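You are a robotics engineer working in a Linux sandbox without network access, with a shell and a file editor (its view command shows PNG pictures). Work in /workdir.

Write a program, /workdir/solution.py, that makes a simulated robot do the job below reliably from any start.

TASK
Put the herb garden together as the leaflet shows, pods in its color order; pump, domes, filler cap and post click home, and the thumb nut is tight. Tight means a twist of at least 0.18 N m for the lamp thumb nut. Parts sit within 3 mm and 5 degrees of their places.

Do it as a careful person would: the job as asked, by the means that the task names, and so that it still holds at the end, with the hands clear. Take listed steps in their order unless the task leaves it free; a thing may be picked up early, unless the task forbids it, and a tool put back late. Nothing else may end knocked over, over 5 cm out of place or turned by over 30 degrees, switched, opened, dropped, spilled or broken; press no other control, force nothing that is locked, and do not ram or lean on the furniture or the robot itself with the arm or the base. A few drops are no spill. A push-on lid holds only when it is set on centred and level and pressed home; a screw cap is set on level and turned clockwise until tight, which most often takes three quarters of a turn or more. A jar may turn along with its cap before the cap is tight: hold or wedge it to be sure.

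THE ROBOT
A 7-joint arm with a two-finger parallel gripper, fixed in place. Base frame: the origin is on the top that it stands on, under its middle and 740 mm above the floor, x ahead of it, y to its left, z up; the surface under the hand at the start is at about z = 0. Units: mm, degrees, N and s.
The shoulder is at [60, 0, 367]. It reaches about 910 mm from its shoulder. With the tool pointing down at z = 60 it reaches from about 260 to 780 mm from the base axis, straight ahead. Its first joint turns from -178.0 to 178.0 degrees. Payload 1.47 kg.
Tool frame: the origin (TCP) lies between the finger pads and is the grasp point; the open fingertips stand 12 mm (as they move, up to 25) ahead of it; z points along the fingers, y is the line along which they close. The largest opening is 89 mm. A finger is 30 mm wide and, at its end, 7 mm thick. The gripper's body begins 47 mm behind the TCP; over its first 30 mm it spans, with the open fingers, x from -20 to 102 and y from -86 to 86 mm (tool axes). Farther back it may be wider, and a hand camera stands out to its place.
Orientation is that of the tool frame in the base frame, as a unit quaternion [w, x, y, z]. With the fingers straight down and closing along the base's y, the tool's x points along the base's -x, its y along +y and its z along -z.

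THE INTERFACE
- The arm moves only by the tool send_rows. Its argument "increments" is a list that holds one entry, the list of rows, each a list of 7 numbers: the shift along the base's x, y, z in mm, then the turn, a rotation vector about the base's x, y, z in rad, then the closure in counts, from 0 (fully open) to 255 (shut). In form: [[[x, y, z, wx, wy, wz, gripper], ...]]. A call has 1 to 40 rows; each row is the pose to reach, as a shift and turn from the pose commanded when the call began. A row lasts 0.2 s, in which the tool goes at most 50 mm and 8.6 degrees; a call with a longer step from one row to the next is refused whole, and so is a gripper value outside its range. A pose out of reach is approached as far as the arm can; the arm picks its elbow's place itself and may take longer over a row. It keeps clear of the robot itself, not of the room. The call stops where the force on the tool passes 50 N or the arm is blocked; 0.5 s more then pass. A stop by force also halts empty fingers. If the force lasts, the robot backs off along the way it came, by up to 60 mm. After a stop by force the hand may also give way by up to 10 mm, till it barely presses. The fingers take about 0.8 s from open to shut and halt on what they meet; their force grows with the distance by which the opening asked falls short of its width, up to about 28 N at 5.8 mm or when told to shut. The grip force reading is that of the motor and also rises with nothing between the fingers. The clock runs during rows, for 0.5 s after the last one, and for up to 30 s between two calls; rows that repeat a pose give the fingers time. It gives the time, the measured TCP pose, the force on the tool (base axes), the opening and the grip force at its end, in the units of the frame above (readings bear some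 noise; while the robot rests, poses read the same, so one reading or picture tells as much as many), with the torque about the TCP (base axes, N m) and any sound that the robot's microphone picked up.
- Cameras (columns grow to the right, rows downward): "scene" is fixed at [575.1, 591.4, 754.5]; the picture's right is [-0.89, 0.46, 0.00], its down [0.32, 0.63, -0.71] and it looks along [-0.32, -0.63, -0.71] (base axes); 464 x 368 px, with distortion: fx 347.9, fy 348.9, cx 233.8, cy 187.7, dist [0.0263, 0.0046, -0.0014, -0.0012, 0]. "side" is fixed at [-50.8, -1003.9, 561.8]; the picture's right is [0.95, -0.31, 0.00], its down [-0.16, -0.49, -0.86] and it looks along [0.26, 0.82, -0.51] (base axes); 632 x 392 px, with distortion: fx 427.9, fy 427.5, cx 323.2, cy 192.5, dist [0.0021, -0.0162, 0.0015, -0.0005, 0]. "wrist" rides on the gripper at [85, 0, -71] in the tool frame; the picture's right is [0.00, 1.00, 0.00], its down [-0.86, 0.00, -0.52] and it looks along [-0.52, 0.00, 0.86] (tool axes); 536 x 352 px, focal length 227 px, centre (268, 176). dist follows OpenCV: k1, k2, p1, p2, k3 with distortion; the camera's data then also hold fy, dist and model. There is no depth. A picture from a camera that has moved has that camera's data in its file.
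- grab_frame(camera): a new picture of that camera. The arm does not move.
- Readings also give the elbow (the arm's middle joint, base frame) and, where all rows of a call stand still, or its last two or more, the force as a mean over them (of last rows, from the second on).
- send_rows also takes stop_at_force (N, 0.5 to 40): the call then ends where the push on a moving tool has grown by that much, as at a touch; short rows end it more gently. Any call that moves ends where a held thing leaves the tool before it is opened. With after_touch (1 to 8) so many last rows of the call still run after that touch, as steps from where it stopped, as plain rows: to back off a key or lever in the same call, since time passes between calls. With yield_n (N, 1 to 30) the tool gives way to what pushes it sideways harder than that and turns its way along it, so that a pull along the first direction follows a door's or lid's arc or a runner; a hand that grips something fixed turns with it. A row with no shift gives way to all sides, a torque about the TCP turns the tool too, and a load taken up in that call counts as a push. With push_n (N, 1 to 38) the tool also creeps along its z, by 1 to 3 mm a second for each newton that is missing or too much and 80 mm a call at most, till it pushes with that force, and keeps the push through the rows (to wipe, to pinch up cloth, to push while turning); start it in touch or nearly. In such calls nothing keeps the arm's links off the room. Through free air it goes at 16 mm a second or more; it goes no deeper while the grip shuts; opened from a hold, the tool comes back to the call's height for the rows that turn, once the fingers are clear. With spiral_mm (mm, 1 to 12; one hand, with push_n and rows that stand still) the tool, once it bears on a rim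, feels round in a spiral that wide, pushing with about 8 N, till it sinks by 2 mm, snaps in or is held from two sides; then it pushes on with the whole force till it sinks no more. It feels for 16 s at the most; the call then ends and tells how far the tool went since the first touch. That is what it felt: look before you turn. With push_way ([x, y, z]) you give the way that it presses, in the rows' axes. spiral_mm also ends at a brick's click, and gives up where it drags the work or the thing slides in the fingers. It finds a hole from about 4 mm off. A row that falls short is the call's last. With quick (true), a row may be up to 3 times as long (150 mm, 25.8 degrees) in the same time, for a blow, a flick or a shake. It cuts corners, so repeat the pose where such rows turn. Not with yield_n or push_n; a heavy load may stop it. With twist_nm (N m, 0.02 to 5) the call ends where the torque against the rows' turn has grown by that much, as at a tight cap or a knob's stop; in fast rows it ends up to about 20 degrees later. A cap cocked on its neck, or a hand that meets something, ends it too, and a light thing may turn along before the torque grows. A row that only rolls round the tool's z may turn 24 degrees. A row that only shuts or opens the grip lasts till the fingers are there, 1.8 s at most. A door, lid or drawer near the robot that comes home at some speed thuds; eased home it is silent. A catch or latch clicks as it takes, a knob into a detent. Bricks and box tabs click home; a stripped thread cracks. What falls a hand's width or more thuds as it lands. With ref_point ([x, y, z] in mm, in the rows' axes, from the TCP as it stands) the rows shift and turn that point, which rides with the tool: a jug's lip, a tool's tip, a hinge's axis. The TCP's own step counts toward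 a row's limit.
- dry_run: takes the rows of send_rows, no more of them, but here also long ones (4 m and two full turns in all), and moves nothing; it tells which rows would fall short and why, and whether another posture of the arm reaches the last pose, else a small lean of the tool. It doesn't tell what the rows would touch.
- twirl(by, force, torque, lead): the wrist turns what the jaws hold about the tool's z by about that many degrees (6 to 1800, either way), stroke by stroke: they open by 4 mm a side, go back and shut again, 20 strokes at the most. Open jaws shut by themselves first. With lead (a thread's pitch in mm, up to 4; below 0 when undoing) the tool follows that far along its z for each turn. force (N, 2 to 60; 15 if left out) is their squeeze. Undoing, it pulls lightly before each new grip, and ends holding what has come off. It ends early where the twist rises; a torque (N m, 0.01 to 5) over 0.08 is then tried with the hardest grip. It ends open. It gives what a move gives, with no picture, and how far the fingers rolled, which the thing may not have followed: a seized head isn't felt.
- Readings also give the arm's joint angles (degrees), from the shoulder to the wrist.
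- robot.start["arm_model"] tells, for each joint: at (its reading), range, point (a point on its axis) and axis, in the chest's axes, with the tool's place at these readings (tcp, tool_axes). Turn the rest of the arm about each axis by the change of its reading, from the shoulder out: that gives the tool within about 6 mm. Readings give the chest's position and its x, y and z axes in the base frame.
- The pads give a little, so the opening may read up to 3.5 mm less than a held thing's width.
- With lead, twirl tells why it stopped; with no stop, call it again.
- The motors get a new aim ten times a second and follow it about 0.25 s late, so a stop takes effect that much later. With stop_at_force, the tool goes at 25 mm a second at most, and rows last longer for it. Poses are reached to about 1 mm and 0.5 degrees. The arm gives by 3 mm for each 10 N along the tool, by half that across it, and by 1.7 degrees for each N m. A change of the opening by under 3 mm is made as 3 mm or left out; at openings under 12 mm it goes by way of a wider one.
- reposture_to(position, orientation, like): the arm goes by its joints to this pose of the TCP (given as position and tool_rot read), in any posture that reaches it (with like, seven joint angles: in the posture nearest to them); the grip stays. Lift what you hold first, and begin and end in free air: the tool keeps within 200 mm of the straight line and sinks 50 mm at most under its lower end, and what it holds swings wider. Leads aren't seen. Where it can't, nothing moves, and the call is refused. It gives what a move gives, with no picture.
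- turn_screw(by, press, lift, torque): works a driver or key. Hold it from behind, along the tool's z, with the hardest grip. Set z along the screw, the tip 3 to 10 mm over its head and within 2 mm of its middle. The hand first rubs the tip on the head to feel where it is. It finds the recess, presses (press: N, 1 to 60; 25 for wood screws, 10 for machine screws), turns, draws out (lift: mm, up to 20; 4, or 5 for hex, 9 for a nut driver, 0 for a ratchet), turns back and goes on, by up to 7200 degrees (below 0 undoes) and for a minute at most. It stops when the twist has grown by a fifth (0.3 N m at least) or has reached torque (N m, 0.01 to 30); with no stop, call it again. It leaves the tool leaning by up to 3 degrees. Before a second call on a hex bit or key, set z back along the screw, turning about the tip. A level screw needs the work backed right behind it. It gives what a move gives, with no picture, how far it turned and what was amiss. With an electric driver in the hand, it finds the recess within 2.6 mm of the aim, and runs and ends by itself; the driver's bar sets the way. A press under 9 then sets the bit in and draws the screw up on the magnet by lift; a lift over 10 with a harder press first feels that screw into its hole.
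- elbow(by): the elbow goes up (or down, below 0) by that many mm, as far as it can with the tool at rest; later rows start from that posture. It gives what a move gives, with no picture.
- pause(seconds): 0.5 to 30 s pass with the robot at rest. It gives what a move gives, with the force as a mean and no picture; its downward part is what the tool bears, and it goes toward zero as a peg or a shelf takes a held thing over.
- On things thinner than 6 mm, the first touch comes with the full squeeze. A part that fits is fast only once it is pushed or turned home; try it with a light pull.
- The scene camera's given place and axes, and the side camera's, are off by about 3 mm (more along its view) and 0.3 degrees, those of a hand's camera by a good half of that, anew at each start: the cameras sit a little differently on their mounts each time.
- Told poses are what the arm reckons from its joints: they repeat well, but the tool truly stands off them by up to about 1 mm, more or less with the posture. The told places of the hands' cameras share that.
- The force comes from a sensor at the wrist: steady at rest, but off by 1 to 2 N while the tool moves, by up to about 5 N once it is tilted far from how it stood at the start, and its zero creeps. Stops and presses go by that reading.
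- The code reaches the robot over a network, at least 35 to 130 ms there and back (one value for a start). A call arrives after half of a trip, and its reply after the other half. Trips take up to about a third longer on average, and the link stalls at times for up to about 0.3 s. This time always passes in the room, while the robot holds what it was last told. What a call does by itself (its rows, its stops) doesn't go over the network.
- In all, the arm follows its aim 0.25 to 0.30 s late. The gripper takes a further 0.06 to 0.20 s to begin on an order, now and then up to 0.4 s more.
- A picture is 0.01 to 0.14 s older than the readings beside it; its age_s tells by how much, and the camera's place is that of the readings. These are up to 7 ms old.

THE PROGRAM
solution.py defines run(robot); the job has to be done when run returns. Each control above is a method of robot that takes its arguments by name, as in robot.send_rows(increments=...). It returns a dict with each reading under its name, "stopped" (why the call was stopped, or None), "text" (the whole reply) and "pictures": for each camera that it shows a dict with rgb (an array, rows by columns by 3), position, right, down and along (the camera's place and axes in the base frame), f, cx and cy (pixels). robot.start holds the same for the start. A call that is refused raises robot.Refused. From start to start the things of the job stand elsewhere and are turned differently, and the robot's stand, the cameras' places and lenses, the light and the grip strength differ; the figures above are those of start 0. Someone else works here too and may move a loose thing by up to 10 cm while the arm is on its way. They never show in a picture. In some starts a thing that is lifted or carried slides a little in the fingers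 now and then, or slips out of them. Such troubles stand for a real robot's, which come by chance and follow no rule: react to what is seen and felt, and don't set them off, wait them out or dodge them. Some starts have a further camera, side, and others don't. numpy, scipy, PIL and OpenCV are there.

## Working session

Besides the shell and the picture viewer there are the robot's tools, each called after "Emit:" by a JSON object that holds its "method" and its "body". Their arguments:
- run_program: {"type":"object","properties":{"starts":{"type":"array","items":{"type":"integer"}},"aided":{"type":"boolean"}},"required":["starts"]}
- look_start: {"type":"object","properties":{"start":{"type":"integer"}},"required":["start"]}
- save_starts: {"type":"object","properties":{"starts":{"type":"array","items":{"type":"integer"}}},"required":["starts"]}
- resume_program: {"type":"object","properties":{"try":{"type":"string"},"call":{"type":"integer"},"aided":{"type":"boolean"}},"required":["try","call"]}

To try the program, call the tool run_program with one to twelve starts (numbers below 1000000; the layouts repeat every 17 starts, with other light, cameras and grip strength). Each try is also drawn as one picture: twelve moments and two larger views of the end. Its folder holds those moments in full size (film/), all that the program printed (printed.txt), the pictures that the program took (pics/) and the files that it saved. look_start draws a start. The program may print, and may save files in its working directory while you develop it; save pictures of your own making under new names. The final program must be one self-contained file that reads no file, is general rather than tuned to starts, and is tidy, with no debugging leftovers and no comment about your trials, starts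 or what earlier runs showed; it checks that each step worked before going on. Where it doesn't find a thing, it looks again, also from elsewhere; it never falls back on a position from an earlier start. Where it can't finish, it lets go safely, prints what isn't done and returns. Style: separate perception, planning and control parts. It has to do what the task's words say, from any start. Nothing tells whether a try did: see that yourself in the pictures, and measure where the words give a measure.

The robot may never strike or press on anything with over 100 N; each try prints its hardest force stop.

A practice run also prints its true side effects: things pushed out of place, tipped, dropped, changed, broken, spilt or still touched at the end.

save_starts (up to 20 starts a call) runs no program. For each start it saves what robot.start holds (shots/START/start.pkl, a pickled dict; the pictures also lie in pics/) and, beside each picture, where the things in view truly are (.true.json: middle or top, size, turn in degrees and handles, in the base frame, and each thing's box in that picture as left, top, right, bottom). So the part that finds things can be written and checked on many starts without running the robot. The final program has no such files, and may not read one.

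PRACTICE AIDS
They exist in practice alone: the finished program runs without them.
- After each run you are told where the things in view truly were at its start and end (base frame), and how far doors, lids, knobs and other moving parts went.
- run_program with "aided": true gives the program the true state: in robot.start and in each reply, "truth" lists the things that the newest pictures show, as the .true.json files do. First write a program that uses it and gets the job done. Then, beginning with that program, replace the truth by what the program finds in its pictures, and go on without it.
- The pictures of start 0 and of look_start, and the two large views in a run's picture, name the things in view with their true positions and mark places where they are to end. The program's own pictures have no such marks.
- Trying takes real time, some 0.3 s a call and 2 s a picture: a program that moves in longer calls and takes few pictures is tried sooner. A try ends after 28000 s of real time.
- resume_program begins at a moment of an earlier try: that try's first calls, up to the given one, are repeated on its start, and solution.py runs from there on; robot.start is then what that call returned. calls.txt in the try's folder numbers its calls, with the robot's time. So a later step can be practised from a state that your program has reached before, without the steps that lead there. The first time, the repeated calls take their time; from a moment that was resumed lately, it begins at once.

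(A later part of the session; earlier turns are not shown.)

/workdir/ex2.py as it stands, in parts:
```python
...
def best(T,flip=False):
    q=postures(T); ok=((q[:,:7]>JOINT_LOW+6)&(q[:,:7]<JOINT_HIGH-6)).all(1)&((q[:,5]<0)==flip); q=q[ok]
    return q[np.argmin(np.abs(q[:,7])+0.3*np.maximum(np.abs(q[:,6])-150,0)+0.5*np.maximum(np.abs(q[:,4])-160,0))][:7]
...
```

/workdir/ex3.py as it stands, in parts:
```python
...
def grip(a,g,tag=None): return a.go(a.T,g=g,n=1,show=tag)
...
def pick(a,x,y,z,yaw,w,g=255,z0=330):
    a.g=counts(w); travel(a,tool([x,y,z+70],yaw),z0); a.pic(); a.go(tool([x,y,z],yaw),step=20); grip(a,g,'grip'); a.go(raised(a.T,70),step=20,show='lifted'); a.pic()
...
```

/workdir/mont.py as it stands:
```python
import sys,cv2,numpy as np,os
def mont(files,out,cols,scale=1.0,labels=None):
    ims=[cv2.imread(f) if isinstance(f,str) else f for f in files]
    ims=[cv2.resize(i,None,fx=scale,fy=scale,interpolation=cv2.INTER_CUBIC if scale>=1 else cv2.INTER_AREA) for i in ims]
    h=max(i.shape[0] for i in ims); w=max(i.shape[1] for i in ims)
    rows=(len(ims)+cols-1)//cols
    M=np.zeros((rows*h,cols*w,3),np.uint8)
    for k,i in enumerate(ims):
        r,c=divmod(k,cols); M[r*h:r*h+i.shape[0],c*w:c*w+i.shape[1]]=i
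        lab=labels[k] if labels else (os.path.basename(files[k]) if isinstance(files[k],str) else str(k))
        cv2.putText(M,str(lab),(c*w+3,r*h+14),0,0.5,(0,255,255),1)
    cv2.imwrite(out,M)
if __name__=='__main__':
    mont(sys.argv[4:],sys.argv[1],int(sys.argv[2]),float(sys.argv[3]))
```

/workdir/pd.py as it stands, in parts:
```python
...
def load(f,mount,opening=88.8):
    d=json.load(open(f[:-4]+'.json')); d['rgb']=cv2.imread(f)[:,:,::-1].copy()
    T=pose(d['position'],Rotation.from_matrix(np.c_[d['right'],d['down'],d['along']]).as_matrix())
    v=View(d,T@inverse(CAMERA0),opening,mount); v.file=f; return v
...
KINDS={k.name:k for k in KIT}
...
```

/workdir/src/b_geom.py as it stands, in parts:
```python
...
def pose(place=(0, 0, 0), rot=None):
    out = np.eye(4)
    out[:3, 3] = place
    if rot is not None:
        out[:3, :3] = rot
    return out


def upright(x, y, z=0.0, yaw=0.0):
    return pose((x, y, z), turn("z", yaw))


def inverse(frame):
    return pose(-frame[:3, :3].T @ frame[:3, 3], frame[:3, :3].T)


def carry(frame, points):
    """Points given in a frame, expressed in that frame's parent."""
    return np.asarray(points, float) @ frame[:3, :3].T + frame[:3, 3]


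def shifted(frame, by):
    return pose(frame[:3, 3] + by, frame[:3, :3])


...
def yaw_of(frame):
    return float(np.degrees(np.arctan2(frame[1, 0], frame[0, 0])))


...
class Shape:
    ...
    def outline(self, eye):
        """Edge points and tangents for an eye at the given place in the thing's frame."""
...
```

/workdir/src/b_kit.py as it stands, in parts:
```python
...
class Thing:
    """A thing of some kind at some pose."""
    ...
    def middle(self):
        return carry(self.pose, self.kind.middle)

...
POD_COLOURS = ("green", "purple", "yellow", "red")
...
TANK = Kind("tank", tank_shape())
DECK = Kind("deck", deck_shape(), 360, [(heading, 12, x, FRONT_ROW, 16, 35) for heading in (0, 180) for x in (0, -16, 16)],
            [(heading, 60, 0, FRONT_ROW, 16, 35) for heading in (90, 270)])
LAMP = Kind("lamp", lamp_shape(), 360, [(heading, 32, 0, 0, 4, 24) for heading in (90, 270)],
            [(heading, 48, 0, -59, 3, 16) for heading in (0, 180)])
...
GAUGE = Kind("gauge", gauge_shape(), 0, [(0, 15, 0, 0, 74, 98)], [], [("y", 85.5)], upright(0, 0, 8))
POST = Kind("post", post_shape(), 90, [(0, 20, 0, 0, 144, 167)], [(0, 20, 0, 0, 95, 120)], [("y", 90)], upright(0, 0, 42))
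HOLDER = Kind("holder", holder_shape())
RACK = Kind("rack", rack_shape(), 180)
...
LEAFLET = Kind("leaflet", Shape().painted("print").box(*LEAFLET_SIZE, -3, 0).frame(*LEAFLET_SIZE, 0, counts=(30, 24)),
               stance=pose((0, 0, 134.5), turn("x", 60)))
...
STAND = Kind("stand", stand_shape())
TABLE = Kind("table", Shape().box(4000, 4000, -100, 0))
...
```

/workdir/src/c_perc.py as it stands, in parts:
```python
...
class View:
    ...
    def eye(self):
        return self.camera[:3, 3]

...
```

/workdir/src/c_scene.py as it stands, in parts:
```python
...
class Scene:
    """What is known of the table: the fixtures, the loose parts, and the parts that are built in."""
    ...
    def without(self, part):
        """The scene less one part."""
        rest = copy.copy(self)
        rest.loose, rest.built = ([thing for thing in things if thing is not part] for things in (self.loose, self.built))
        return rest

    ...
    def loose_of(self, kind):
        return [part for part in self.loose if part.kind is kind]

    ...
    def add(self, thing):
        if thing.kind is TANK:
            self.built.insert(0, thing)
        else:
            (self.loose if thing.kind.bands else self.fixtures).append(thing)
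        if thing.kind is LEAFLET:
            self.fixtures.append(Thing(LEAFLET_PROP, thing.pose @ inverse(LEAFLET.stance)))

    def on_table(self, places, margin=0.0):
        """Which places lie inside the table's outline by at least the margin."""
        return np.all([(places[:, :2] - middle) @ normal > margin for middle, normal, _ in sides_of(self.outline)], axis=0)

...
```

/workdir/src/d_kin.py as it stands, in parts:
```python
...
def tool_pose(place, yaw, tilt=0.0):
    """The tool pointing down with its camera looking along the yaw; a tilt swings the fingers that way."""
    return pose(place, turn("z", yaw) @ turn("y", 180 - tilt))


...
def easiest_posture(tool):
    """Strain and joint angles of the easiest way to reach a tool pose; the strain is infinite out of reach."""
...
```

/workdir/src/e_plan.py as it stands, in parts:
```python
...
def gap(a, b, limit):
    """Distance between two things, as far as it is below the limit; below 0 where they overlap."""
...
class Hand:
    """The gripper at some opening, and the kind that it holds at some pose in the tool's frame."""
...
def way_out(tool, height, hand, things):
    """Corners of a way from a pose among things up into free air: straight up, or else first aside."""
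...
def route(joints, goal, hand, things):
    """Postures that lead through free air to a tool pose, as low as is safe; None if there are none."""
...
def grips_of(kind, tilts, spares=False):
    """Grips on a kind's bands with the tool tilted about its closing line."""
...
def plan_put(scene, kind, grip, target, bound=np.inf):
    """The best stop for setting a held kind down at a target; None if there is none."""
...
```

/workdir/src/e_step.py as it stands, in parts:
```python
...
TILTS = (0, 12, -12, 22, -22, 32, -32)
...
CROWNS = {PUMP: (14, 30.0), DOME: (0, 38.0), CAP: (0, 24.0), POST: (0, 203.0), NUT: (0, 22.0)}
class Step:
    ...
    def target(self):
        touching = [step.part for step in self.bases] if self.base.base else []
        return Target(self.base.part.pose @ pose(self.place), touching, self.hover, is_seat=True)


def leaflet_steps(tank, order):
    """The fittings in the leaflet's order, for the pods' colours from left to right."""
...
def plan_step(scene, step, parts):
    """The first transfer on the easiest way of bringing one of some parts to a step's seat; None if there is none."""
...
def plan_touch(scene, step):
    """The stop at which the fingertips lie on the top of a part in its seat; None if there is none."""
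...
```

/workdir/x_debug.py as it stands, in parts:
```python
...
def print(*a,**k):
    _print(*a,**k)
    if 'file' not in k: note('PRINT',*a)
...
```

```bash
cd /workdir && (OMP_NUM_THREADS=1 timeout 2400 python3 p1.py 11 3 12 13 14 0 1 2 4 > o1.log 2>&1 &) ; OMP_NUM_THREADS=1 timeout 2400 python3 p1.py 5 6 7 8 9 10 15 16 > o2.log 2>&1; cat o1.log o2.log | cut -c1-330
```

```text
Still running in the background as job /tmp/bash_jobs.1000/a2020de5012b (pid 7788).
```

```bash
cd /workdir && cat > p5.py <<'EOF'
"""planner on jittered layouts: p5.py seed..."""
exec(open('/workdir/pd.py').read())
def jittered(seed):
    rng=np.random.default_rng(seed); outline,things=pickle.load(open(f'/workdir/sc/{seed%17}.pkl','rb'))
    stand=Thing(STAND,np.eye(4))
    for _ in range(200):
        W=upright(60+rng.uniform(-35,35),rng.uniform(-35,35),0,rng.uniform(-12,12))@upright(-60,0)
        th=[Thing(KINDS[n],W@p) for n,p in things]
        if all(gap(t,stand,20)>12 for t in th) and all(np.linalg.norm(t.middle[:2]-(60,0))<790 for t in th if t.kind.bands): break
    else: W=np.eye(4); th=[Thing(KINDS[n],p) for n,p in things]
    sc=Scene(carry(W,np.c_[outline,0*outline[:,0]])[:,:2])
    for t in th:
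        if t.kind in (LEAFLET,HOLDER,RACK,POST,GAUGE) or t.pose[2,3]>2: continue
        for _ in range(30):
            big=t.kind in (TANK,DECK,LAMP)
            P=shifted(t.pose@upright(0,0,0,rng.uniform(-12,12) if big else rng.uniform(-180,180)),np.r_[rng.uniform(-1,1,2)*(20 if big else 40),0])
            n=Thing(t.kind,P)
            if all(gap(n,o,20)>17 for o in [*th,stand] if o is not t) and np.linalg.norm(n.middle[:2]-(60,0))<790 and sc.on_table(n.middle[None],40)[0]: t.pose=P; break
    for t in th: sc.add(t)
    return sc
def plan_all(sc):
    out=[]; J=easiest_posture(tool_pose((400,0,350),90))[1]; LIT=[Thing(TABLE,upright(0,0,66))]
    for step in leaflet_steps(sc.built[0],POD_COLOURS):
        kind=step.kind
        for k in range(3):
            t1=time.time(); best=plan_step(sc,step,sc.loose_of(kind))
            if best is None:
                bp=sc.loose_of(kind)[0]; out.append(step.name+':FAIL'+('' if any(plan_put(sc.without(bp),kind,g,step.target) for g in grips_of(kind,TILTS)) else '(put)')+str([p.middle[:2].round().tolist() for p in sc.loose_of(kind)])); break
            bp=best.part; put=plan_put(sc.without(bp),kind,best.grip,best.target)
            r1=route(J,best.pick.way_in[-1],Hand(best.grip.wide),sc.things+LIT)
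            J1=easiest_posture(best.pick.way_out[-1])[1]
            r2=route(J1,put.way_in[-1],Hand(best.grip.width,kind,inverse(best.grip.frame)),[t for t in sc.things if t is not bp]+LIT)
            J=easiest_posture(put.way_out[-1])[1]; st=not best.target.is_seat
            if st or not r1 or not r2: out.append('%s%s%s%s'%(kind.name[:4],'(stage)' if st else '','' if r1 else ' NOROUTE1','' if r2 else ' NOROUTE2'))
            if not st: break
            bp.pose=best.target.pose
        sc.loose.remove(bp); bp.pose=step.target.pose; sc.built.append(bp); step.part=bp
        if kind in CROWNS and not plan_touch(sc,step): out.append('TOUCH-FAIL '+step.name)
    return out
if __name__=='__main__':
  for seed in map(int,sys.argv[1:]):
    t0=time.time(); sc=jittered(seed); tk=sc.built[0]
    print(seed,seed%17,'tank',tk.middle[:2].round(),round(yaw_of(tk.pose)),' '.join(plan_all(sc)),round(time.time()-t0),flush=True)
EOF
```

```text
(no output)
```

```bash
cd /workdir && sleep 100; cat o1.log o2.log | cut -c1-330; pgrep -f p1.py
```

```text
11 105 pump(stage):0.8/12[14+0s] deck(stage):2.7/22[19+0s] dome:1.4/12[18+0s] dome:1.3/0[10+0s] dome:1.7/22 lamp:2.1/12 thum(stage):1.0/22
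3 82 dome:1.6/12[28+0s] press-dome:0.7/12 dome:1.3/12[16+0s] lamp:2.2/0
12 93 bask:1.5/12 dome:1.8/12[32+0s] press-dome:0.9/12 dome:1.4/0[18+0s] gaug:1.7/22 lamp:1.6/0 thum(stage):0.9/12
13 124 pump:1.6/0 press-pump:0.7/12 deck(stage):1.1/0[48+0s] deck:2.5/12 dome:1.3/0[15+0s] dome:1.5/0[16+0s] press-fill:0.9/12
14 65 bask:2.8/22 gree:2.2/22 dome:1.4/0[18+0s] dome:2.0/12[7+0s]
0 156 pump(stage):1.2/12[39+0s] pump:3.0/12 press-pump:1.6/12 deck:2.3/22 bask:1.6/12[8+0s] gree:1.5/12 dome:1.9/22[28+0s] press-dome:0.8/22 dome:1.8/22[19+0s] press-dome:1.1/12 dome:1.5/12[11+0s] gaug:2.1/22[8+0s] lamp:2.6/0
1 49 bask:2.8/32 gree(stage):3.1/32 yell:1.9/22 dome:1.0/0[9+0s] lamp:2.1/12
2 53 pump(stage):2.0/32 red :2.7/12 dome:2.0/12[8+0s] lamp:1.7/12 thum(stage):2.4/32
5 55 deck:2.0/12 bask:2.1/22 purp(stage):3.0/32 dome:1.1/0[11+0s] fill:2.0/22 lamp:1.9/0
6 94 dome:1.7/12[26+0s] press-dome:0.7/12 dome:1.5/0[16+0s] dome:1.6/12 lamp:1.8/12 thum(stage):0.7/12
7 106 pump:1.6/0 press-pump:0.8/12 deck:2.4/22 bask:1.5/12 dome:1.6/12[29+0s] press-dome:0.7/12 dome:1.5/12[20+0s] dome:1.2/0[12+0s] lamp:3.0/12
8 75 pump:2.0/0 bask:2.6/22 yell:2.4/22 dome:1.5/0[30+0s] dome:1.0/0[8+0s]
9 49 bask:2.1/22 dome:0.9/0[7+1s] dome:1.2/0[9+0s]
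10 64 yell(stage):1.9/32 dome:1.4/0[13+0s] dome:2.1/22[8+0s] lamp:2.1/0 thum(stage):1.1/12
15 82 bask:1.6/12 gree(stage):1.8/32 dome:1.5/12[26+0s] dome:1.1/0[10+0s] lamp:1.9/12
16 108 pump:1.9/0 press-pump:0.9/12 deck:2.9/22[12+0s] bask:2.4/12 dome:1.5/12[26+0s] dome:1.6/12[22+0s] dome:1.3/12[11+0s] lamp:2.9/12
7791
7793
```

```bash
cd /workdir && cat x_debug.py | head -150; cat build.py; cat o1.log | tail -1 | cut -c1-200
```

```text
import pickle,time as _t
_log=open('log.txt','w',buffering=1); _T0=_t.time(); _N=[0,0.0]
def note(*a):
    with np.printoptions(precision=1,suppress=True,linewidth=200): _print('[%4.0f %4.0f]'%(_N[1],_t.time()-_T0),*a,file=_log)
_print=print
def print(*a,**k):
    _print(*a,**k)
    if 'file' not in k: note('PRINT',*a)
def _wrap(owner,name,after=None,before=None):
    f=getattr(owner,name) if owner else globals()[name]
    def g(*a,**k):
        b=before(*a,**k) if before else None
        r=f(*a,**k)
        try:
            if after: after(r,b,*a,**k)
        except Exception as e: note('LOGERR',name,repr(e))
        return r
    setattr(owner,name,g) if owner else globals().__setitem__(name,g)
_TRUTH=[None]; _LAST=[None]; _FS=[]
def _rd(self,reply):
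    _N[1]=reply['time']; _LAST[0]=reply; _FS.append(np.round(reply['force']).astype(int).tolist())
    if reply.get('heard') or (reply.get('stopped') and 'as was asked' not in reply['stopped']): note('   reply',reply.get('heard'),reply.get('stopped'),'w',reply['gripper_width'],np.round(reply['joint angles']) if 'blocked' in str(reply.get('stopped')) else '')
_wrap(Arm,'_read',before=_rd)
_TR=[]
def _pic(r,b,self): _N[0]+=1; _TR.append(('pic',_N[0],self.tool,self.opening,[(t.kind.name,t.pose) for t in (_J[0].scene.things if _J[0].scene else [])],_J[0].load and (_J[0].load.kind.name,_J[0].load.in_hand),self.mount.error,self.mount.balance,_TRUTH[0])); pickle.dump(_TR,open('trace.pkl','wb'))
def _picture(self):
    r=self.robot.grab_frame(camera='wrist'); _TRUTH[0]=r.get('truth'); return r['pictures']['wrist'],self.tool,self.opening
Arm.picture=_picture
_wrap(Arm,'picture',_pic)
_J=[None]
_wrap(Job,'__init__',lambda r,b,self,robot:_J.__setitem__(0,self))
def _st(self): return 'z%.1f F%s w%.1f %s'%(self.tool[2,3],np.round(self.force),self.opening,(self.stopped or '')[16:34])
_wrap(Arm,'feel',lambda r,b,self,goal,*a,**k:note('  feel',r,'off',np.round(self.tool[:3,3]-goal[:3,3],1),_st(self)))
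_wrap(Arm,'lean_on',lambda r,b,self,f,*a,**k:note('  push',f,k,'moved',np.round(self.tool[:3,3]-b,1),_st(self)),lambda self,*a,**k:self.tool[:3,3].copy())
_wrap(Arm,'grasp',lambda r,b,self,*a:note('  grasp',_st(self)))
_wrap(Arm,'twirl',lambda r,b,self,*a:note('  twirl',_st(self),np.round(self.joints),_LAST[0].get('fingers rolled'),_LAST[0].get('torque')))
_wrap(Arm,'swing',lambda r,b,self,j:np.abs(self.joints-j).max()>6 and note('  swing off',np.round(self.joints-j)))
def _sa(r,b,scene,thing,views,*a): note('  sight pic',_N[0],thing.kind.name,'m%.2f s%.2f n%d'%(r.match,r.fit.support,r.fit.count),'d',np.round(r.thing.middle-thing.middle,1)[:2],'%.1f'%wrap(yaw_of(r.thing.pose)-yaw_of(thing.pose)))
_wrap(None,'sight_again',_sa)
_AL=[None]
_wrap(None,'align',lambda r,b,things,*a:len(_AL)<2 and _AL.append(r))
def _mb(sc,base,*a): del _AL[1:]; return (sc.built[0].pose,base.pose)
_wrap(None,'measure_garden',lambda r,b,sc,base,p,*a:note('  garden pic',_N[0],r,'s%.2f n%d'%(_AL[1].support,_AL[1].count),'tank',np.round(carry(sc.built[0].pose@inverse(b[0]),p)-p,1)[:2],'%.1f'%wrap(yaw_of(sc.built[0].pose)-yaw_of(b[0])),'base',np.round(carry(base.pose@inverse(b[1]),p)-p,1)[:2]),_mb)
def _fo(r,b,self,views):
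    v=views[0]; d=v.tool@self.in_hand; e=v.tool@self.gripped
    note('  slide',np.round(d[:3,3]-e[:3,3],1),np.round(np.degrees(rotvec(d[:3,:3]@e[:3,:3].T)),1),'s%.2f n%d'%(_AL[-1].support,_AL[-1].count) if _AL[-1] else '')
_wrap(Load,'follow',_fo,lambda *a:_AL.__delitem__(slice(1,None)))
_wrap(None,'plan_step',lambda r,b,sc,step,parts:parts and note('plan',step.name,r and ('%.1f tilt %d at'%(r.strain,round(180-lean_of(r.grip.frame))),np.round(r.part.middle[:2]).tolist(),'' if r.target.is_seat else 'stage lean %d'%lean_of(r.target.pose),'lean %d'%lean_of(r.part.pose))))
def _sv(r,b,self):
    sc=self.scene; note('survey',_N[0],'pics lack',[k.name for k in sc.lacking()],[s.name for s in self.steps[6:10]],'mount',np.round(self.arm.mount.error,2).tolist())
    pickle.dump((sc.outline,[(t.kind.name,t.pose) for t in sc.things if t.kind in KIT]),open('scene.pkl','wb'))
_wrap(Job,'survey',_sv)
_wrap(Job,'press',before=lambda self,step:note(' press',step.name))
_wrap(Job,'look_for',lambda r,b,self,k:note(' looked; lack',[k.name for k in self.scene.lacking()]),lambda self,k:note(' look_for',k.name,self.lost_at))
_wrap(Arm,'bear_down',lambda r,b,self,f,*a:note('  bear',f,'k%.1f'%stiffness_at(self.tool),'moved',np.round(self.tool[:3,3]-b,1),str(_FS).replace(' ','')),lambda self,*a:(_FS.clear(),self.tool[:3,3].copy())[1])
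_wrap(None,'find_again',lambda r,b,sc,g,*a:note('  find_again',g[0].kind.name,r,np.round(g[0].middle-b,1)),lambda sc,g,*a:g[0].middle)
def _ga(r,b,self,c,rad,n):
    for s in r[:3]: note('   cand pic',_N[0],len(self.clues),'views',s.thing.kind.name,'m%.2f s%.2f'%(s.match,s.fit.support),np.round(s.thing.middle),'lean %d'%lean_of(s.thing.pose))
    _SK.append((_N[0],len(self.clues),self.kind.name,c,rad,[(s.match,s.fit.support,s.thing.pose) for s in r])); pickle.dump(_SK,open('seek.pkl','wb'))
_SK=[]
_wrap(Seeker,'sightings',_ga)
_wrap(Job,'touch_top',lambda r,b,self,step,*a:note('  top %.1f'%r,step.fast))
class _Robot:
    def __init__(s,r): s.r=r
    def __getattr__(s,n):
        f=getattr(s.r,n)
        if n!='reposture_to': return f
        def g(**k):
            try: return f(**k)
            except s.r.Refused as e: note('   refused',str(e)[:160],np.round(_J[0].arm.joints),np.round(k['like'])); raise
        return g
_run=run
def run(robot):
    import traceback
    try: _run(_Robot(robot))
    except Exception: note('CRASH',traceback.format_exc()); _print('CRASH')
import sys,glob
parts=[f for f in sorted(glob.glob('/workdir/src/*.py')) if not (len(sys.argv)>1 and '/g_' in f and 'nojob' in sys.argv)]
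s=''.join(open(f).read() for f in parts)
for a in sys.argv[1:]:
    if a.endswith('.py'): s+='\n\n'+open(a).read()
open('/workdir/solution.py','w').write(s); print(len(s.split('\n')),'lines')
2 53 pump(stage):2.0/32 red :2.7/12 dome:2.0/12[8+0s] lamp:1.7/12 thum(stage):2.4/32
```

```bash
cd /workdir && python3 build.py x_debug.py && OMP_NUM_THREADS=1 timeout 550 python3 mock.py 5 2>&1 | tail -5; tail -1 o1.log | cut -c1-300
```

```text
2917 lines
The herb garden is put together.
4 111 pump(stage):0.7/12[18+0s] pump:1.5/0 deck:1.7/22 red :2.0/22 dome:1.6/12[25+0s] press-dome:0.7/12 dome:1.5/12[17+0s] dome:1.3/12[9+0s] lamp:2.6/12
```

```bash
cd /workdir && (OMP_NUM_THREADS=1 nohup timeout 5000 python3 p5.py $(seq 100 116) > o1.log 2>&1 &) ; (OMP_NUM_THREADS=1 nohup timeout 5000 python3 p5.py $(seq 117 133) > o2.log 2>&1 &) ; echo started
```

```text
started
```

Emit:
{"method": "run_program", "body": {"starts": [96,73,74,76,94,78,80,81], "aided": true}}

```text
start 96: the program ran to its end; ended at 1441 s after 768 calls; force stops 0; side effects: none; picture: runs/039_start96/film.png
truly, at the start (base frame, mm): herb garden tank middle [327.0, 64.0, 44.0], turned -46.0 degrees; planting deck middle [176.0, 256.0, 18.0], turned 46.0 degrees; grow basket middle [406.0, -166.0, 29.0], turned 99.0 degrees; basil seed pod middle [558.0, -258.0, 32.0], turned -74.0 degrees; grow basket middle [750.0, -330.0, 29.0], turned -139.0 degrees; chive seed pod middle [619.0, -357.0, 32.0], turned 105.0 degrees; grow basket middle [748.0, 53.0, 29.0], turned 110.0 degrees; dill seed pod middle [452.0, -233.0, 32.0], turned 65.0 degrees; grow basket middle [695.0, -265.0, 29.0], turned -72.0 degrees; thyme seed pod middle [592.0, 52.0, 32.0], turned -41.0 degrees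; water gauge middle [670.0, -65.0, 57.0], turned -43.0 degrees; grow lamp middle [463.0, 159.0, 12.0], turned -43.0 degrees; water pump middle [512.0, -209.0, 20.0], turned -40.0 degrees; grow dome middle [144.0, 380.0, 19.0], turned -47.0 degrees; grow dome middle [-66.0, 249.0, 19.0], turned -158.0 degrees; grow dome middle [303.0, 454.0, 19.0], turned 139.0 degrees
truly, at the end (base frame, mm): herb garden tank middle [327.0, 64.0, 44.0], turned -46.0 degrees; planting deck middle [316.0, 53.0, 97.0], turned -46.0 degrees; grow basket middle [257.0, 147.0, 79.0], turned -53.0 degrees; basil seed pod middle [256.0, 148.0, 86.0], turned 163.0 degrees; grow basket middle [407.0, -9.0, 79.0], turned 160.0 degrees; chive seed pod middle [306.0, 96.0, 86.0], turned -77.0 degrees; grow basket middle [358.0, 42.0, 79.0], turned 170.0 degrees; dill seed pod middle [357.0, 42.0, 86.0], turned -41.0 degrees; grow basket middle [307.0, 96.0, 79.0], turned 31.0 degrees; thyme seed pod middle [408.0, -10.0, 86.0], turned -58.0 degrees; water gauge middle [217.0, 107.0, 81.0], turned 71.0 degrees; grow lamp middle [350.0, 86.0, 232.0], turned -47.0 degrees; water pump middle [312.0, 50.0, 31.0], turned 134.0 degrees; grow dome middle [257.0, 147.0, 114.0], turned -79.0 degrees; grow dome middle [407.0, -9.0, 114.0], turned 111.0 degrees; grow dome middle [307.0, 96.0, 114.0], turned 168.0 degrees
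deck: no part for it can be found and reached
lamp: the jaws shut to 0 mm instead of 32 mm
The herb garden is put together.

start 73: the program ran to its end; ended at 1245 s after 717 calls; force stops 0; side effects: none; picture: runs/039_start73/film.png
truly, at the start (base frame, mm): herb garden tank middle [390.0, -10.0, 44.0], turned -53.0 degrees; planting deck middle [247.0, 198.0, 18.0], turned 45.0 degrees; grow basket middle [577.0, -480.0, 29.0], turned -89.0 degrees; basil seed pod middle [688.0, -387.0, 32.0], turned -153.0 degrees; grow basket middle [544.0, -322.0, 29.0], turned 144.0 degrees; chive seed pod middle [848.0, -75.0, 32.0], turned 7.0 degrees; grow basket middle [481.0, -377.0, 29.0], turned 79.0 degrees; dill seed pod middle [579.0, -238.0, 32.0], turned 128.0 degrees; grow basket middle [825.0, -186.0, 29.0], turned 96.0 degrees; thyme seed pod middle [387.0, -247.0, 32.0], turned 11.0 degrees; water gauge middle [727.0, -146.0, 57.0], turned -59.0 degrees; grow lamp middle [536.0, 89.0, 12.0], turned -45.0 degrees; water pump middle [284.0, -172.0, 20.0], turned 100.0 degrees; grow dome middle [80.0, 248.0, 19.0], turned -67.0 degrees; grow dome middle [86.0, 367.0, 19.0], turned 81.0 degrees; grow dome middle [169.0, 306.0, 19.0], turned -56.0 degrees
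truly, at the end (base frame, mm): herb garden tank middle [389.0, -10.0, 44.0], turned -53.0 degrees; planting deck middle [376.0, -20.0, 97.0], turned -53.0 degrees; grow basket middle [417.0, -35.0, 79.0], turned -157.0 degrees; basil seed pod middle [328.0, 77.0, 86.0], turned 23.0 degrees; grow basket middle [371.0, 22.0, 79.0], turned -33.0 degrees; chive seed pod middle [370.0, 22.0, 86.0], turned 103.0 degrees; grow basket middle [329.0, 78.0, 79.0], turned 142.0 degrees; dill seed pod middle [418.0, -36.0, 86.0], turned -165.0 degrees; grow basket middle [460.0, -93.0, 79.0], turned -177.0 degrees; thyme seed pod middle [460.0, -92.0, 86.0], turned -26.0 degrees; water gauge middle [283.0, 45.0, 81.0], turned 68.0 degrees; grow lamp middle [414.0, 9.0, 232.0], turned -53.0 degrees; water pump middle [372.0, -23.0, 31.0], turned -53.0 degrees; grow dome middle [460.0, -93.0, 114.0], turned 179.0 degrees; grow dome middle [371.0, 22.0, 114.0], turned -4.0 degrees; grow dome middle [417.0, -35.0, 114.0], turned -139.0 degrees
basket 3: the jaws shut to 0 mm instead of 40 mm
The herb garden is put together.

start 74: the program ran to its end; ended at 1339 s after 735 calls; force stops 0; side effects: none; picture: runs/039_start74/film.png
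truly, at the start (base frame, mm): herb garden tank middle [263.0, -174.0, 44.0], turned -92.0 degrees; planting deck middle [316.0, 77.0, 18.0], turned 2.0 degrees; grow basket middle [99.0, -266.0, 29.0], turned -121.0 degrees; basil seed pod middle [238.0, -588.0, 32.0], turned -40.0 degrees; grow basket middle [176.0, -498.0, 29.0], turned -116.0 degrees; chive seed pod middle [87.0, -353.0, 32.0], turned 95.0 degrees; grow basket middle [5.0, -627.0, 29.0], turned -113.0 degrees; dill seed pod middle [121.0, -585.0, 32.0], turned -60.0 degrees; grow basket middle [425.0, -586.0, 29.0], turned 104.0 degrees; thyme seed pod middle [238.0, -688.0, 32.0], turned 86.0 degrees; water gauge middle [411.0, -476.0, 57.0], turned -99.0 degrees; grow lamp middle [433.0, -182.0, 12.0], turned -88.0 degrees; water pump middle [174.0, -407.0, 20.0], turned 171.0 degrees; grow dome middle [349.0, 248.0, 19.0], turned 77.0 degrees; grow dome middle [527.0, 105.0, 19.0], turned 46.0 degrees; grow dome middle [265.0, 200.0, 19.0], turned -44.0 degrees
truly, at the end (base frame, mm): herb garden tank middle [263.0, -174.0, 44.0], turned -92.0 degrees; planting deck middle [247.0, -174.0, 97.0], turned -92.0 degrees; grow basket middle [270.0, -139.0, 79.0], turned -62.0 degrees; basil seed pod middle [273.0, -66.0, 86.0], turned -12.0 degrees; grow basket middle [272.0, -67.0, 79.0], turned -32.0 degrees; chive seed pod middle [271.0, -139.0, 86.0], turned 153.0 degrees; grow basket middle [269.0, -211.0, 79.0], turned 115.0 degrees; dill seed pod middle [268.0, -212.0, 86.0], turned -62.0 degrees; grow basket middle [266.0, -283.0, 79.0], turned 117.0 degrees; thyme seed pod middle [265.0, -284.0, 86.0], turned -36.0 degrees; water gauge middle [215.0, -65.0, 81.0], turned -12.0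 degrees; grow lamp middle [295.0, -174.0, 232.0], turned -92.0 degrees; water pump middle [242.0, -173.0, 31.0], turned -91.0 degrees; grow dome middle [266.0, -283.0, 114.0], turned -156.0 degrees; grow dome middle [272.0, -67.0, 114.0], turned 15.0 degrees; grow dome middle [270.0, -139.0, 114.0], turned -167.0 degrees
basket 1: the part has left the fingers
The herb garden is put together.

start 76: the program ran to its end; ended at 1233 s after 685 calls; force stops 0; side effects: none; picture: runs/039_start76/film.png
truly, at the start (base frame, mm): herb garden tank middle [265.0, -230.0, 44.0], turned -96.0 degrees; planting deck middle [280.0, 41.0, 18.0], turned 0.0 degrees; grow basket middle [39.0, -564.0, 29.0], turned -96.0 degrees; basil seed pod middle [305.0, -720.0, 32.0], turned -167.0 degrees; grow basket middle [214.0, -597.0, 29.0], turned 121.0 degrees; chive seed pod middle [325.0, -470.0, 37.0], turned -90.0 degrees; grow basket middle [202.0, -481.0, 29.0], turned 11.0 degrees; dill seed pod middle [207.0, -784.0, 32.0], turned -170.0 degrees; grow basket middle [420.0, -722.0, 29.0], turned -141.0 degrees; thyme seed pod middle [430.0, -632.0, 32.0], turned -16.0 degrees; water gauge middle [406.0, -560.0, 57.0], turned -99.0 degrees; grow lamp middle [446.0, -260.0, 12.0], turned -90.0 degrees; water pump middle [121.0, -464.0, 20.0], turned -175.0 degrees; grow dome middle [431.0, 253.0, 19.0], turned -91.0 degrees; grow dome middle [500.0, 88.0, 19.0], turned 84.0 degrees; grow dome middle [494.0, 178.0, 19.0], turned 115.0 degrees
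truly, at the end (base frame, mm): herb garden tank middle [265.0, -230.0, 44.0], turned -96.0 degrees; planting deck middle [249.0, -228.0, 97.0], turned -96.0 degrees; grow basket middle [276.0, -193.0, 79.0], turned 34.0 degrees; basil seed pod middle [283.0, -122.0, 86.0], turned -7.0 degrees; grow basket middle [268.0, -266.0, 79.0], turned -124.0 degrees; chive seed pod middle [277.0, -194.0, 86.0], turned 174.0 degrees; grow basket middle [282.0, -122.0, 79.0], turned 118.0 degrees; dill seed pod middle [269.0, -265.0, 86.0], turned 125.0 degrees; grow basket middle [261.0, -338.0, 79.0], turned -43.0 degrees; thyme seed pod middle [261.0, -340.0, 86.0], turned 143.0 degrees; water gauge middle [225.0, -116.0, 81.0], turned 45.0 degrees; grow lamp middle [297.0, -233.0, 232.0], turned -96.0 degrees; water pump middle [244.0, -227.0, 31.0], turned -96.0 degrees; grow dome middle [282.0, -122.0, 114.0], turned -126.0 degrees; grow dome middle [276.0, -193.0, 114.0], turned 63.0 degrees; grow dome middle [268.0, -266.0, 114.0], turned 97.0 degrees
basket 1: the jaws shut to 0 mm instead of 40 mm
The herb garden is put together.

start 94: the program ran to its end; ended at 1262 s after 683 calls; force stops 0; side effects: none; picture: runs/039_start94/film.png
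truly, at the start (base frame, mm): herb garden tank middle [48.0, -289.0, 44.0], turned 4.0 degrees; planting deck middle [302.0, -2.0, 18.0], turned -5.0 degrees; grow basket middle [5.0, -504.0, 29.0], turned -121.0 degrees; basil seed pod middle [170.0, -444.0, 32.0], turned -77.0 degrees; grow basket middle [126.0, -785.0, 29.0], turned 33.0 degrees; chive seed pod middle [396.0, -613.0, 32.0], turned 77.0 degrees; grow basket middle [318.0, -284.0, 29.0], turned -124.0 degrees; dill seed pod middle [276.0, -379.0, 32.0], turned 143.0 degrees; grow basket middle [148.0, -510.0, 29.0], turned -84.0 degrees; thyme seed pod middle [459.0, -621.0, 32.0], turned -5.0 degrees; water gauge middle [428.0, -517.0, 57.0], turned -96.0 degrees; grow lamp middle [442.0, -269.0, 12.0], turned -92.0 degrees; water pump middle [18.0, -620.0, 20.0], turned -67.0 degrees; grow dome middle [471.0, 167.0, 19.0], turned 56.0 degrees; grow dome middle [311.0, -179.0, 19.0], turned -29.0 degrees; grow dome middle [385.0, 121.0, 19.0], turned 93.0 degrees
truly, at the end (base frame, mm): herb garden tank middle [47.0, -289.0, 44.0], turned 4.0 degrees; planting deck middle [48.0, -305.0, 97.0], turned 4.0 degrees; grow basket middle [11.0, -285.0, 79.0], turned -100.0 degrees; basil seed pod middle [-61.0, -291.0, 86.0], turned -177.0 degrees; grow basket middle [154.0, -275.0, 79.0], turned -38.0 degrees; chive seed pod middle [12.0, -283.0, 86.0], turned 6.0 degrees; grow basket middle [-61.0, -292.0, 79.0], turned 151.0 degrees; dill seed pod middle [82.0, -282.0, 86.0], turned -33.0 degrees; grow basket middle [82.0, -281.0, 79.0], turned -141.0 degrees; thyme seed pod middle [154.0, -276.0, 86.0], turned 89.0 degrees; water gauge middle [-57.0, -349.0, 81.0], turned -80.0 degrees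; grow lamp middle [44.0, -257.0, 232.0], turned 2.0 degrees; water pump middle [49.0, -310.0, 31.0], turned -175.0 degrees; grow dome middle [-61.0, -292.0, 114.0], turned -100.0 degrees; grow dome middle [154.0, -275.0, 114.0], turned -11.0 degrees; grow dome middle [82.0, -281.0, 114.0], turned -99.0 degrees
dome 1: the jaws shut to 42 mm instead of 47 mm
The herb garden is put together.

start 78: the program ran to its end; ended at 1334 s after 726 calls; force stops 0; side effects: none; picture: runs/039_start78/film.png
truly, at the start (base frame, mm): herb garden tank middle [182.0, -276.0, 44.0], turned 8.0 degrees; planting deck middle [302.0, 8.0, 18.0], turned 2.0 degrees; grow basket middle [191.0, -455.0, 29.0], turned 7.0 degrees; basil seed pod middle [251.0, -662.0, 32.0], turned 103.0 degrees; grow basket middle [544.0, -528.0, 29.0], turned 30.0 degrees; chive seed pod middle [192.0, -689.0, 32.0], turned 130.0 degrees; grow basket middle [186.0, -590.0, 29.0], turned 6.0 degrees; dill seed pod middle [381.0, -745.0, 32.0], turned -32.0 degrees; grow basket middle [-16.0, -572.0, 29.0], turned 151.0 degrees; thyme seed pod middle [255.0, -499.0, 32.0], turned 27.0 degrees; water gauge middle [412.0, -519.0, 57.0], turned -79.0 degrees; grow lamp middle [427.0, -259.0, 12.0], turned -94.0 degrees; water pump middle [101.0, -492.0, 20.0], turned 81.0 degrees; grow dome middle [232.0, 214.0, 19.0], turned -45.0 degrees; grow dome middle [195.0, -124.0, 19.0], turned 100.0 degrees; grow dome middle [322.0, 143.0, 19.0], turned 29.0 degrees
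truly, at the end (base frame, mm): herb garden tank middle [182.0, -276.0, 44.0], turned 8.0 degrees; planting deck middle [185.0, -292.0, 97.0], turned 8.0 degrees; grow basket middle [74.0, -285.0, 79.0], turned 60.0 degrees; basil seed pod middle [74.0, -284.0, 86.0], turned 125.0 degrees; grow basket middle [290.0, -255.0, 79.0], turned -37.0 degrees; chive seed pod middle [146.0, -277.0, 86.0], turned -86.0 degrees; grow basket middle [219.0, -266.0, 79.0], turned -136.0 degrees; dill seed pod middle [219.0, -266.0, 86.0], turned -68.0 degrees; grow basket middle [146.0, -276.0, 79.0], turned 54.0 degrees; thyme seed pod middle [289.0, -256.0, 86.0], turned -99.0 degrees; water gauge middle [83.0, -343.0, 81.0], turned -75.0 degrees; grow lamp middle [178.0, -245.0, 232.0], turned 7.0 degrees; water pump middle [185.0, -297.0, 31.0], turned -172.0 degrees; grow dome middle [219.0, -266.0, 114.0], turned -127.0 degrees; grow dome middle [290.0, -255.0, 114.0], turned 78.0 degrees; grow dome middle [146.0, -276.0, 114.0], turned -159.0 degrees
The herb garden is put together.

start 80: the program ran to its end; ended at 1341 s after 731 calls; force stops 0; side effects: none; picture: runs/039_start80/film.png
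truly, at the start (base frame, mm): herb garden tank middle [264.0, -197.0, 44.0], turned -81.0 degrees; planting deck middle [315.0, 65.0, 18.0], turned 0.0 degrees; grow basket middle [172.0, -507.0, 29.0], turned 177.0 degrees; basil seed pod middle [121.0, -253.0, 32.0], turned 21.0 degrees; grow basket middle [541.0, -539.0, 29.0], turned -27.0 degrees; chive seed pod middle [316.0, -690.0, 32.0], turned 52.0 degrees; grow basket middle [87.0, -502.0, 29.0], turned 60.0 degrees; dill seed pod middle [201.0, -602.0, 32.0], turned -1.0 degrees; grow basket middle [469.0, -627.0, 29.0], turned 95.0 degrees; thyme seed pod middle [231.0, -530.0, 32.0], turned 179.0 degrees; water gauge middle [398.0, -533.0, 57.0], turned -90.0 degrees; grow lamp middle [440.0, -182.0, 12.0], turned -87.0 degrees; water pump middle [208.0, -424.0, 20.0], turned 125.0 degrees; grow dome middle [470.0, 218.0, 19.0], turned 78.0 degrees; grow dome middle [234.0, 275.0, 19.0], turned -144.0 degrees; grow dome middle [396.0, 182.0, 19.0], turned -76.0 degrees
truly, at the end (base frame, mm): herb garden tank middle [265.0, -196.0, 44.0], turned -81.0 degrees; planting deck middle [250.0, -199.0, 97.0], turned -81.0 degrees; grow basket middle [267.0, -160.0, 79.0], turned 8.0 degrees; basil seed pod middle [255.0, -88.0, 86.0], turned 76.0 degrees; grow basket middle [279.0, -232.0, 79.0], turned -126.0 degrees; chive seed pod middle [268.0, -161.0, 86.0], turned -49.0 degrees; grow basket middle [255.0, -89.0, 79.0], turned 114.0 degrees; dill seed pod middle [279.0, -231.0, 86.0], turned -8.0 degrees; grow basket middle [289.0, -303.0, 79.0], turned 179.0 degrees; thyme seed pod middle [289.0, -303.0, 86.0], turned -172.0 degrees; water gauge middle [199.0, -99.0, 81.0], turned 36.0 degrees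; grow lamp middle [297.0, -191.0, 232.0], turned -82.0 degrees; water pump middle [245.0, -199.0, 31.0], turned -81.0 degrees; grow dome middle [255.0, -89.0, 114.0], turned 27.0 degrees; grow dome middle [279.0, -232.0, 114.0], turned 120.0 degrees; grow dome middle [267.0, -160.0, 114.0], turned -142.0 degrees
basket 3: the jaws shut to 0 mm instead of 40 mm
The herb garden is put together.

start 81: the program ran to its end; ended at 1313 s after 735 calls; force stops 0; side effects: none; picture: runs/039_start81/film.png
truly, at the start (base frame, mm): herb garden tank middle [135.0, -247.0, 44.0], turned -170.0 degrees; planting deck middle [327.0, 87.0, 18.0], turned -1.0 degrees; grow basket middle [195.0, -501.0, 29.0], turned 179.0 degrees; basil seed pod middle [43.0, -398.0, 32.0], turned -16.0 degrees; grow basket middle [561.0, -459.0, 29.0], turned 172.0 degrees; chive seed pod middle [280.0, -711.0, 32.0], turned -174.0 degrees; grow basket middle [164.0, -588.0, 29.0], turned -120.0 degrees; dill seed pod middle [491.0, -538.0, 32.0], turned -12.0 degrees; grow basket middle [248.0, -650.0, 29.0], turned -84.0 degrees; thyme seed pod middle [53.0, -702.0, 32.0], turned -180.0 degrees; water gauge middle [413.0, -509.0, 57.0], turned -83.0 degrees; grow lamp middle [399.0, -239.0, 12.0], turned -92.0 degrees; water pump middle [177.0, -413.0, 20.0], turned 65.0 degrees; grow dome middle [391.0, -57.0, 19.0], turned -103.0 degrees; grow dome middle [236.0, 287.0, 19.0], turned 34.0 degrees; grow dome middle [340.0, 228.0, 19.0], turned 159.0 degrees
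truly, at the end (base frame, mm): herb garden tank middle [136.0, -246.0, 44.0], turned -170.0 degrees; planting deck middle [133.0, -230.0, 97.0], turned -170.0 degrees; grow basket middle [244.0, -233.0, 79.0], turned -170.0 degrees; basil seed pod middle [243.0, -233.0, 86.0], turned 145.0 degrees; grow basket middle [31.0, -271.0, 79.0], turned 106.0 degrees; chive seed pod middle [173.0, -246.0, 86.0], turned 69.0 degrees; grow basket middle [172.0, -246.0, 79.0], turned 160.0 degrees; dill seed pod middle [101.0, -259.0, 86.0], turned -78.0 degrees; grow basket middle [101.0, -259.0, 79.0], turned 151.0 degrees; thyme seed pod middle [31.0, -271.0, 86.0], turned -127.0 degrees; water gauge middle [233.0, -177.0, 81.0], turned -62.0 degrees; grow lamp middle [141.0, -277.0, 232.0], turned -170.0 degrees; water pump middle [132.0, -226.0, 31.0], turned 11.0 degrees; grow dome middle [31.0, -271.0, 114.0], turned 163.0 degrees; grow dome middle [101.0, -259.0, 114.0], turned 166.0 degrees; grow dome middle [172.0, -246.0, 114.0], turned -56.0 degrees
red pod: the part has left the fingers
filler cap: the part stops 6 mm above its seat
The herb garden is put together.
```

```bash
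cd /workdir && grep -n -B3 -A22 "no part for it" runs/039_start96/log.txt | cut -c1-200; for s in 96 73 76 94 80; do echo == $s; grep -B5 -A9 "jaws shut to" runs/039_start$s/log.txt | cut -c1-170; done
```

```text
24-[ 191  378]   bear 40.0 k8.9 moved [-0.6 -0.1 -0.9] [[-1,-1,8],[-1,0,8],[-1,0,12],[-3,0,18],[-2,-1,18],[-2,1,20],[-2,0,22],[-2,1,24],[1,1,2]]
25-[ 192  379]   top 0.7 True
26-[ 192  405] plan deck None
27:[ 192  405] PRINT deck: no part for it can be found and reached
28-[ 192  405]  look_for deck [126.1 203.4  17.5]
29-[ 224  434]   garden pic 26 True s0.74 n301 tank [0.4 0.4] 0.0 base [0.4 0.4]
30-[ 224  443]    cand pic 26 3 views deck m0.77 s0.83 [176. 255.  18.] lean 0
31-[ 224  443]    cand pic 26 3 views deck m0.68 s0.33 [176. 256.  18.] lean 0
32-[ 224  443]    cand pic 26 3 views deck m0.45 s0.32 [172. 251.  29.] lean 0
33-[ 238  461]    cand pic 29 6 views deck m0.84 s0.75 [176. 255.  18.] lean 0
34-[ 238  461]    cand pic 29 6 views deck m0.46 s0.22 [136. 213.  18.] lean 0
35-[ 238  461]  looked; lack []
36-[ 238  488] plan deck ('2.7 tilt 22 at', [176.0, 255.0], 'stage lean 0', 'lean 0')
37-[ 265  509]   sight pic 30 deck m0.74 s0.69 n145 d [-0.6 -0.6] -0.0
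38-[ 272  515]   feel True off [0.3 0.1 0.4] z44.5 F[-1. -0. -0.] w28.1 
39-[ 275  517]   grasp z43.3 F[-1.  0.  0.] w12.1 
40-[ 286  534]   slide [ 0.3 -0.1 -0.4] [-0.1  0.1  0.1] s0.83 n226
41-[ 292  542]   feel True off [ 0.   0.1 -0.1] z63.7 F[-1. -0. -2.] w12.1 
42-[ 297  547]   feel False off [-0.4  0.4  7.9] z43.7 F[-1. -0.  1.] w12.1 : the force on the
43-[ 300  553] plan deck ('1.4 tilt 12 at', [45.0, 540.0], '', 'lean 0')
44-[ 303  556]   sight pic 34 deck m0.62 s0.72 n131 d [-0.7  0.4] 0.4
45-[ 308  560]   feel True off [ 0.2 -0.1 -0.6] z42.4 F[-1. -0. -0.] w27.5 
46-[ 311  562]   grasp z42.3 F[-0. -0. -0.] w12.1 
47-[ 320  576]   slide [-0.3 -0.5 -0.2] [ 0.1 -0.1  0. ] s0.68 n201
48-[ 320  576]   garden pic 37 True s0.96 n43 tank [-0.2  0.3] 0.0 base [-0.2  0.3]
49-[ 326  583]   feel True off [0.4 0.2 0.6] z135.6 F[-0. -0. -2.] w12.1 
== 96
[1080 1743]    reply snap None w 20.1 
[1081 1747]   bear 22.0 k5.3 moved [-0.5 -0.3 -1.3] [[0,0,2],[0,0,4],[-2,-1,9],[-2,-1,11],[-2,-1,12],[-2,-1,14],[-1,-1,15],[-5,-2,19],[0,0,0]]
[1084 1751] plan lamp ('2.3 tilt 12 at', [462.0, 159.0], '', 'lean 0')
[1094 1761]   sight pic 112 lamp m0.92 s0.84 n44 d [0.1 1. ] -0.6
[1100 1765]   feel True off [-0.4 -0.4 -0.8] z27.4 F[-0.  0. -0.] w47.9 
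[1103 1767] PRINT lamp: the jaws shut to 0 mm instead of 32 mm
[1107 1771]  look_for lamp [462.4 159.8  12. ]
[1116 1779]   swing off [-6. -0.  6.  0.  0. -0. -0.]
[1121 1786]   garden pic 115 True s0.55 n1494 tank [0.3 0.3] -0.1 base [0.3 0.3]
[1121 1793]    cand pic 115 3 views lamp m0.82 s0.68 [410. 212.  12.] lean 0
[1121 1793]    cand pic 115 3 views lamp m0.50 s0.40 [412. 210.  23.] lean 0
[1121 1793]    cand pic 115 3 views lamp m0.63 s0.05 [449. 167.  12.] lean 0
[1134 1804]   swing off [-7. -0.  7.  0.  1. -0. -1.]
[1142 1810]   swing off [ 10.   0. -10.   0.  -1.  -0.   1.]
[1142 1817]    cand pic 118 6 views lamp m0.82 s0.68 [409. 213.  12.] lean 0
== 73
[ 274  474]   garden pic 37 True s0.59 n290 tank [0.1 0.2] 0.0 base [0.1 0.2]
[ 274  474]   sight pic 37 basket m0.90 s0.60 n99 d [ 0.  -0.1] 0.0
[ 274  475] plan basket 3 ('0.8 tilt 0 at', [578.0, -481.0], '', 'lean 0')
[ 280  481]   sight pic 38 basket m0.61 s0.58 n131 d [-1.2  0.2] 0.0
[ 285  486]   feel True off [-0.4  0.2 -1.1] z69.3 F[-0.  0.  0.] w56.9 
[ 288  489] PRINT basket 3: the jaws shut to 0 mm instead of 40 mm
[ 293  493]  look_for basket [ 577.  -480.4   28.5]
[ 306  508]   garden pic 41 True s0.70 n10 tank [0. 0.] 0.0 base [0. 0.]
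[ 306  514]    cand pic 41 3 views basket m0.70 s0.43 [ 573. -577.   29.] lean 0
[ 306  514]    cand pic 41 3 views basket m0.70 s0.43 [ 573. -577.   29.] lean 0
[ 306  514]    cand pic 41 3 views basket m-0.15 s0.12 [ 391. -270.   28.] lean 0
[ 319  533]    cand pic 44 6 views basket m0.67 s0.43 [ 573. -577.   29.] lean 0
[ 319  533]    cand pic 44 6 views basket m0.63 s0.42 [ 573. -577.   29.] lean 0
[ 319  533]  looked; lack []
[ 319  534] plan basket 3 ('1.5 tilt 22 at', [573.0, -577.0], '', 'lean 0')
== 76
[ 153  340]   garden pic 23 True s0.72 n174 tank [-0.4 -0.6] 0.3 base [-0.4 -0.6]
[ 153  340]   sight pic 23 deck m0.70 s0.72 n142 d [ 0.  -0.2] -0.1
[ 153  342] plan basket 1 ('0.8 tilt 0 at', [201.0, -482.0], '', 'lean 0')
[ 159  347]   sight pic 24 basket m0.69 s0.68 n129 d [0.  0.6] 0.0
[ 164  351]   feel True off [0.8 0.5 0.2] z70.6 F[-0.  0. -0.] w56.4 
[ 167  354] PRINT basket 1: the jaws shut to 0 mm instead of 40 mm
[ 172  357]  look_for basket [ 201.1 -481.5   28.5]
[ 184  368]   garden pic 27 True s0.76 n572 tank [-0.4 -1. ] -0.2 base [-0.4 -1. ]
[ 184  374]    cand pic 27 3 views basket m0.83 s0.64 [ 104. -459.   29.] lean 0
[ 184  374]    cand pic 27 3 views basket m0.83 s0.63 [ 104. -459.   29.] lean 0
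[ 184  374]    cand pic 27 3 views basket m-0.04 s0.09 [ 363. -588.   29.] lean 180
[ 199  392]    cand pic 30 6 views basket m0.82 s0.56 [ 104. -459.   29.] lean 0
[ 199  392]    cand pic 30 6 views basket m0.80 s0.56 [ 104. -459.   29.] lean 0
[ 199  392]  looked; lack []
[ 199  393] plan basket 1 ('0.8 tilt 0 at', [104.0, -459.0], '', 'lean 0')
== 94
[ 447  712]   sight pic 63 red pod m0.90 s0.67 n38 d [-0.1 -0.4] 0.0
[ 447  719] plan dome 1 ('0.8 tilt 0 at', [471.0, 168.0], '', 'lean 0')
[ 456  726]   swing off [-11.  -0.  11.   0.  -1.  -0.   1.]
[ 457  728]   sight pic 64 dome m0.35 s0.68 n89 d [0.7 0.3] 0.0
[ 462  732]   feel True off [-0.2  0.1  0. ] z29.1 F[ 0. -0.  0.] w62.8 
[ 465  734] PRINT dome 1: the jaws shut to 42 mm instead of 47 mm
[ 469  737]  look_for dome [471.9 167.9  18.4]
[ 473  740]   swing off [ 7.  0. -6.  0. -1. -0.  1.]
[ 477  743]   swing off [ 17.  -0. -17.   0.  -0.   0.   0.]
[ 482  747]   swing off [-14.   0.  14.   0.   1.   0.  -1.]
[ 482  748]   garden pic 67 True s0.85 n22 tank [ 1.4 -3.7] -0.1 base [ 1.4 -3.7]
[ 482  758]    cand pic 67 3 views dome m0.67 s0.37 [550. 203.  18.] lean 179
[ 482  758]    cand pic 67 3 views dome m0.66 s0.37 [550. 203.  18.] lean 180
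[ 482  758]    cand pic 67 3 views dome m0.23 s0.69 [386. 122.  18.] lean 0
[ 499  780]    cand pic 70 6 views dome m0.76 s0.61 [549. 201.  18.] lean 0
== 80
[ 234  444]   garden pic 33 True s0.57 n385 tank [0.8 0.1] -0.0 base [0.8 0.1]
[ 234  444]   sight pic 33 basket m0.93 s0.62 n98 d [ 0.4 -0.1] 0.0
[ 234  445] plan basket 3 ('0.8 tilt 12 at', [542.0, -539.0], '', 'lean 0')
[ 238  449]   sight pic 34 basket m0.79 s0.62 n137 d [-0.4 -0.4] 0.0
[ 244  454]   feel True off [ 0.   0.1 -0.1] z72.3 F[ 0. -0.  0.] w56.1 
[ 247  457] PRINT basket 3: the jaws shut to 0 mm instead of 40 mm
[ 251  461]  look_for basket [ 541.5 -539.5   28.5]
[ 263  475]   garden pic 37 True s0.98 n9 tank [0. 0.] 0.0 base [0. 0.]
[ 263  484]    cand pic 37 3 views basket m0.87 s0.58 [ 639. -536.   29.] lean 0
[ 263  484]    cand pic 37 3 views basket m0.85 s0.59 [ 639. -536.   29.] lean 0
[ 263  484]    cand pic 37 3 views basket m0.05 s0.09 [ 364. -291.  109.] lean 78
[ 275  501]    cand pic 39 5 views basket m0.87 s0.56 [ 639. -536.   29.] lean 0
[ 275  501]    cand pic 39 5 views basket m0.85 s0.56 [ 639. -536.   29.] lean 0
[ 275  501]  looked; lack []
[ 275  501] plan basket 3 ('2.1 tilt 22 at', [639.0, -536.0], '', 'lean 0')
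```

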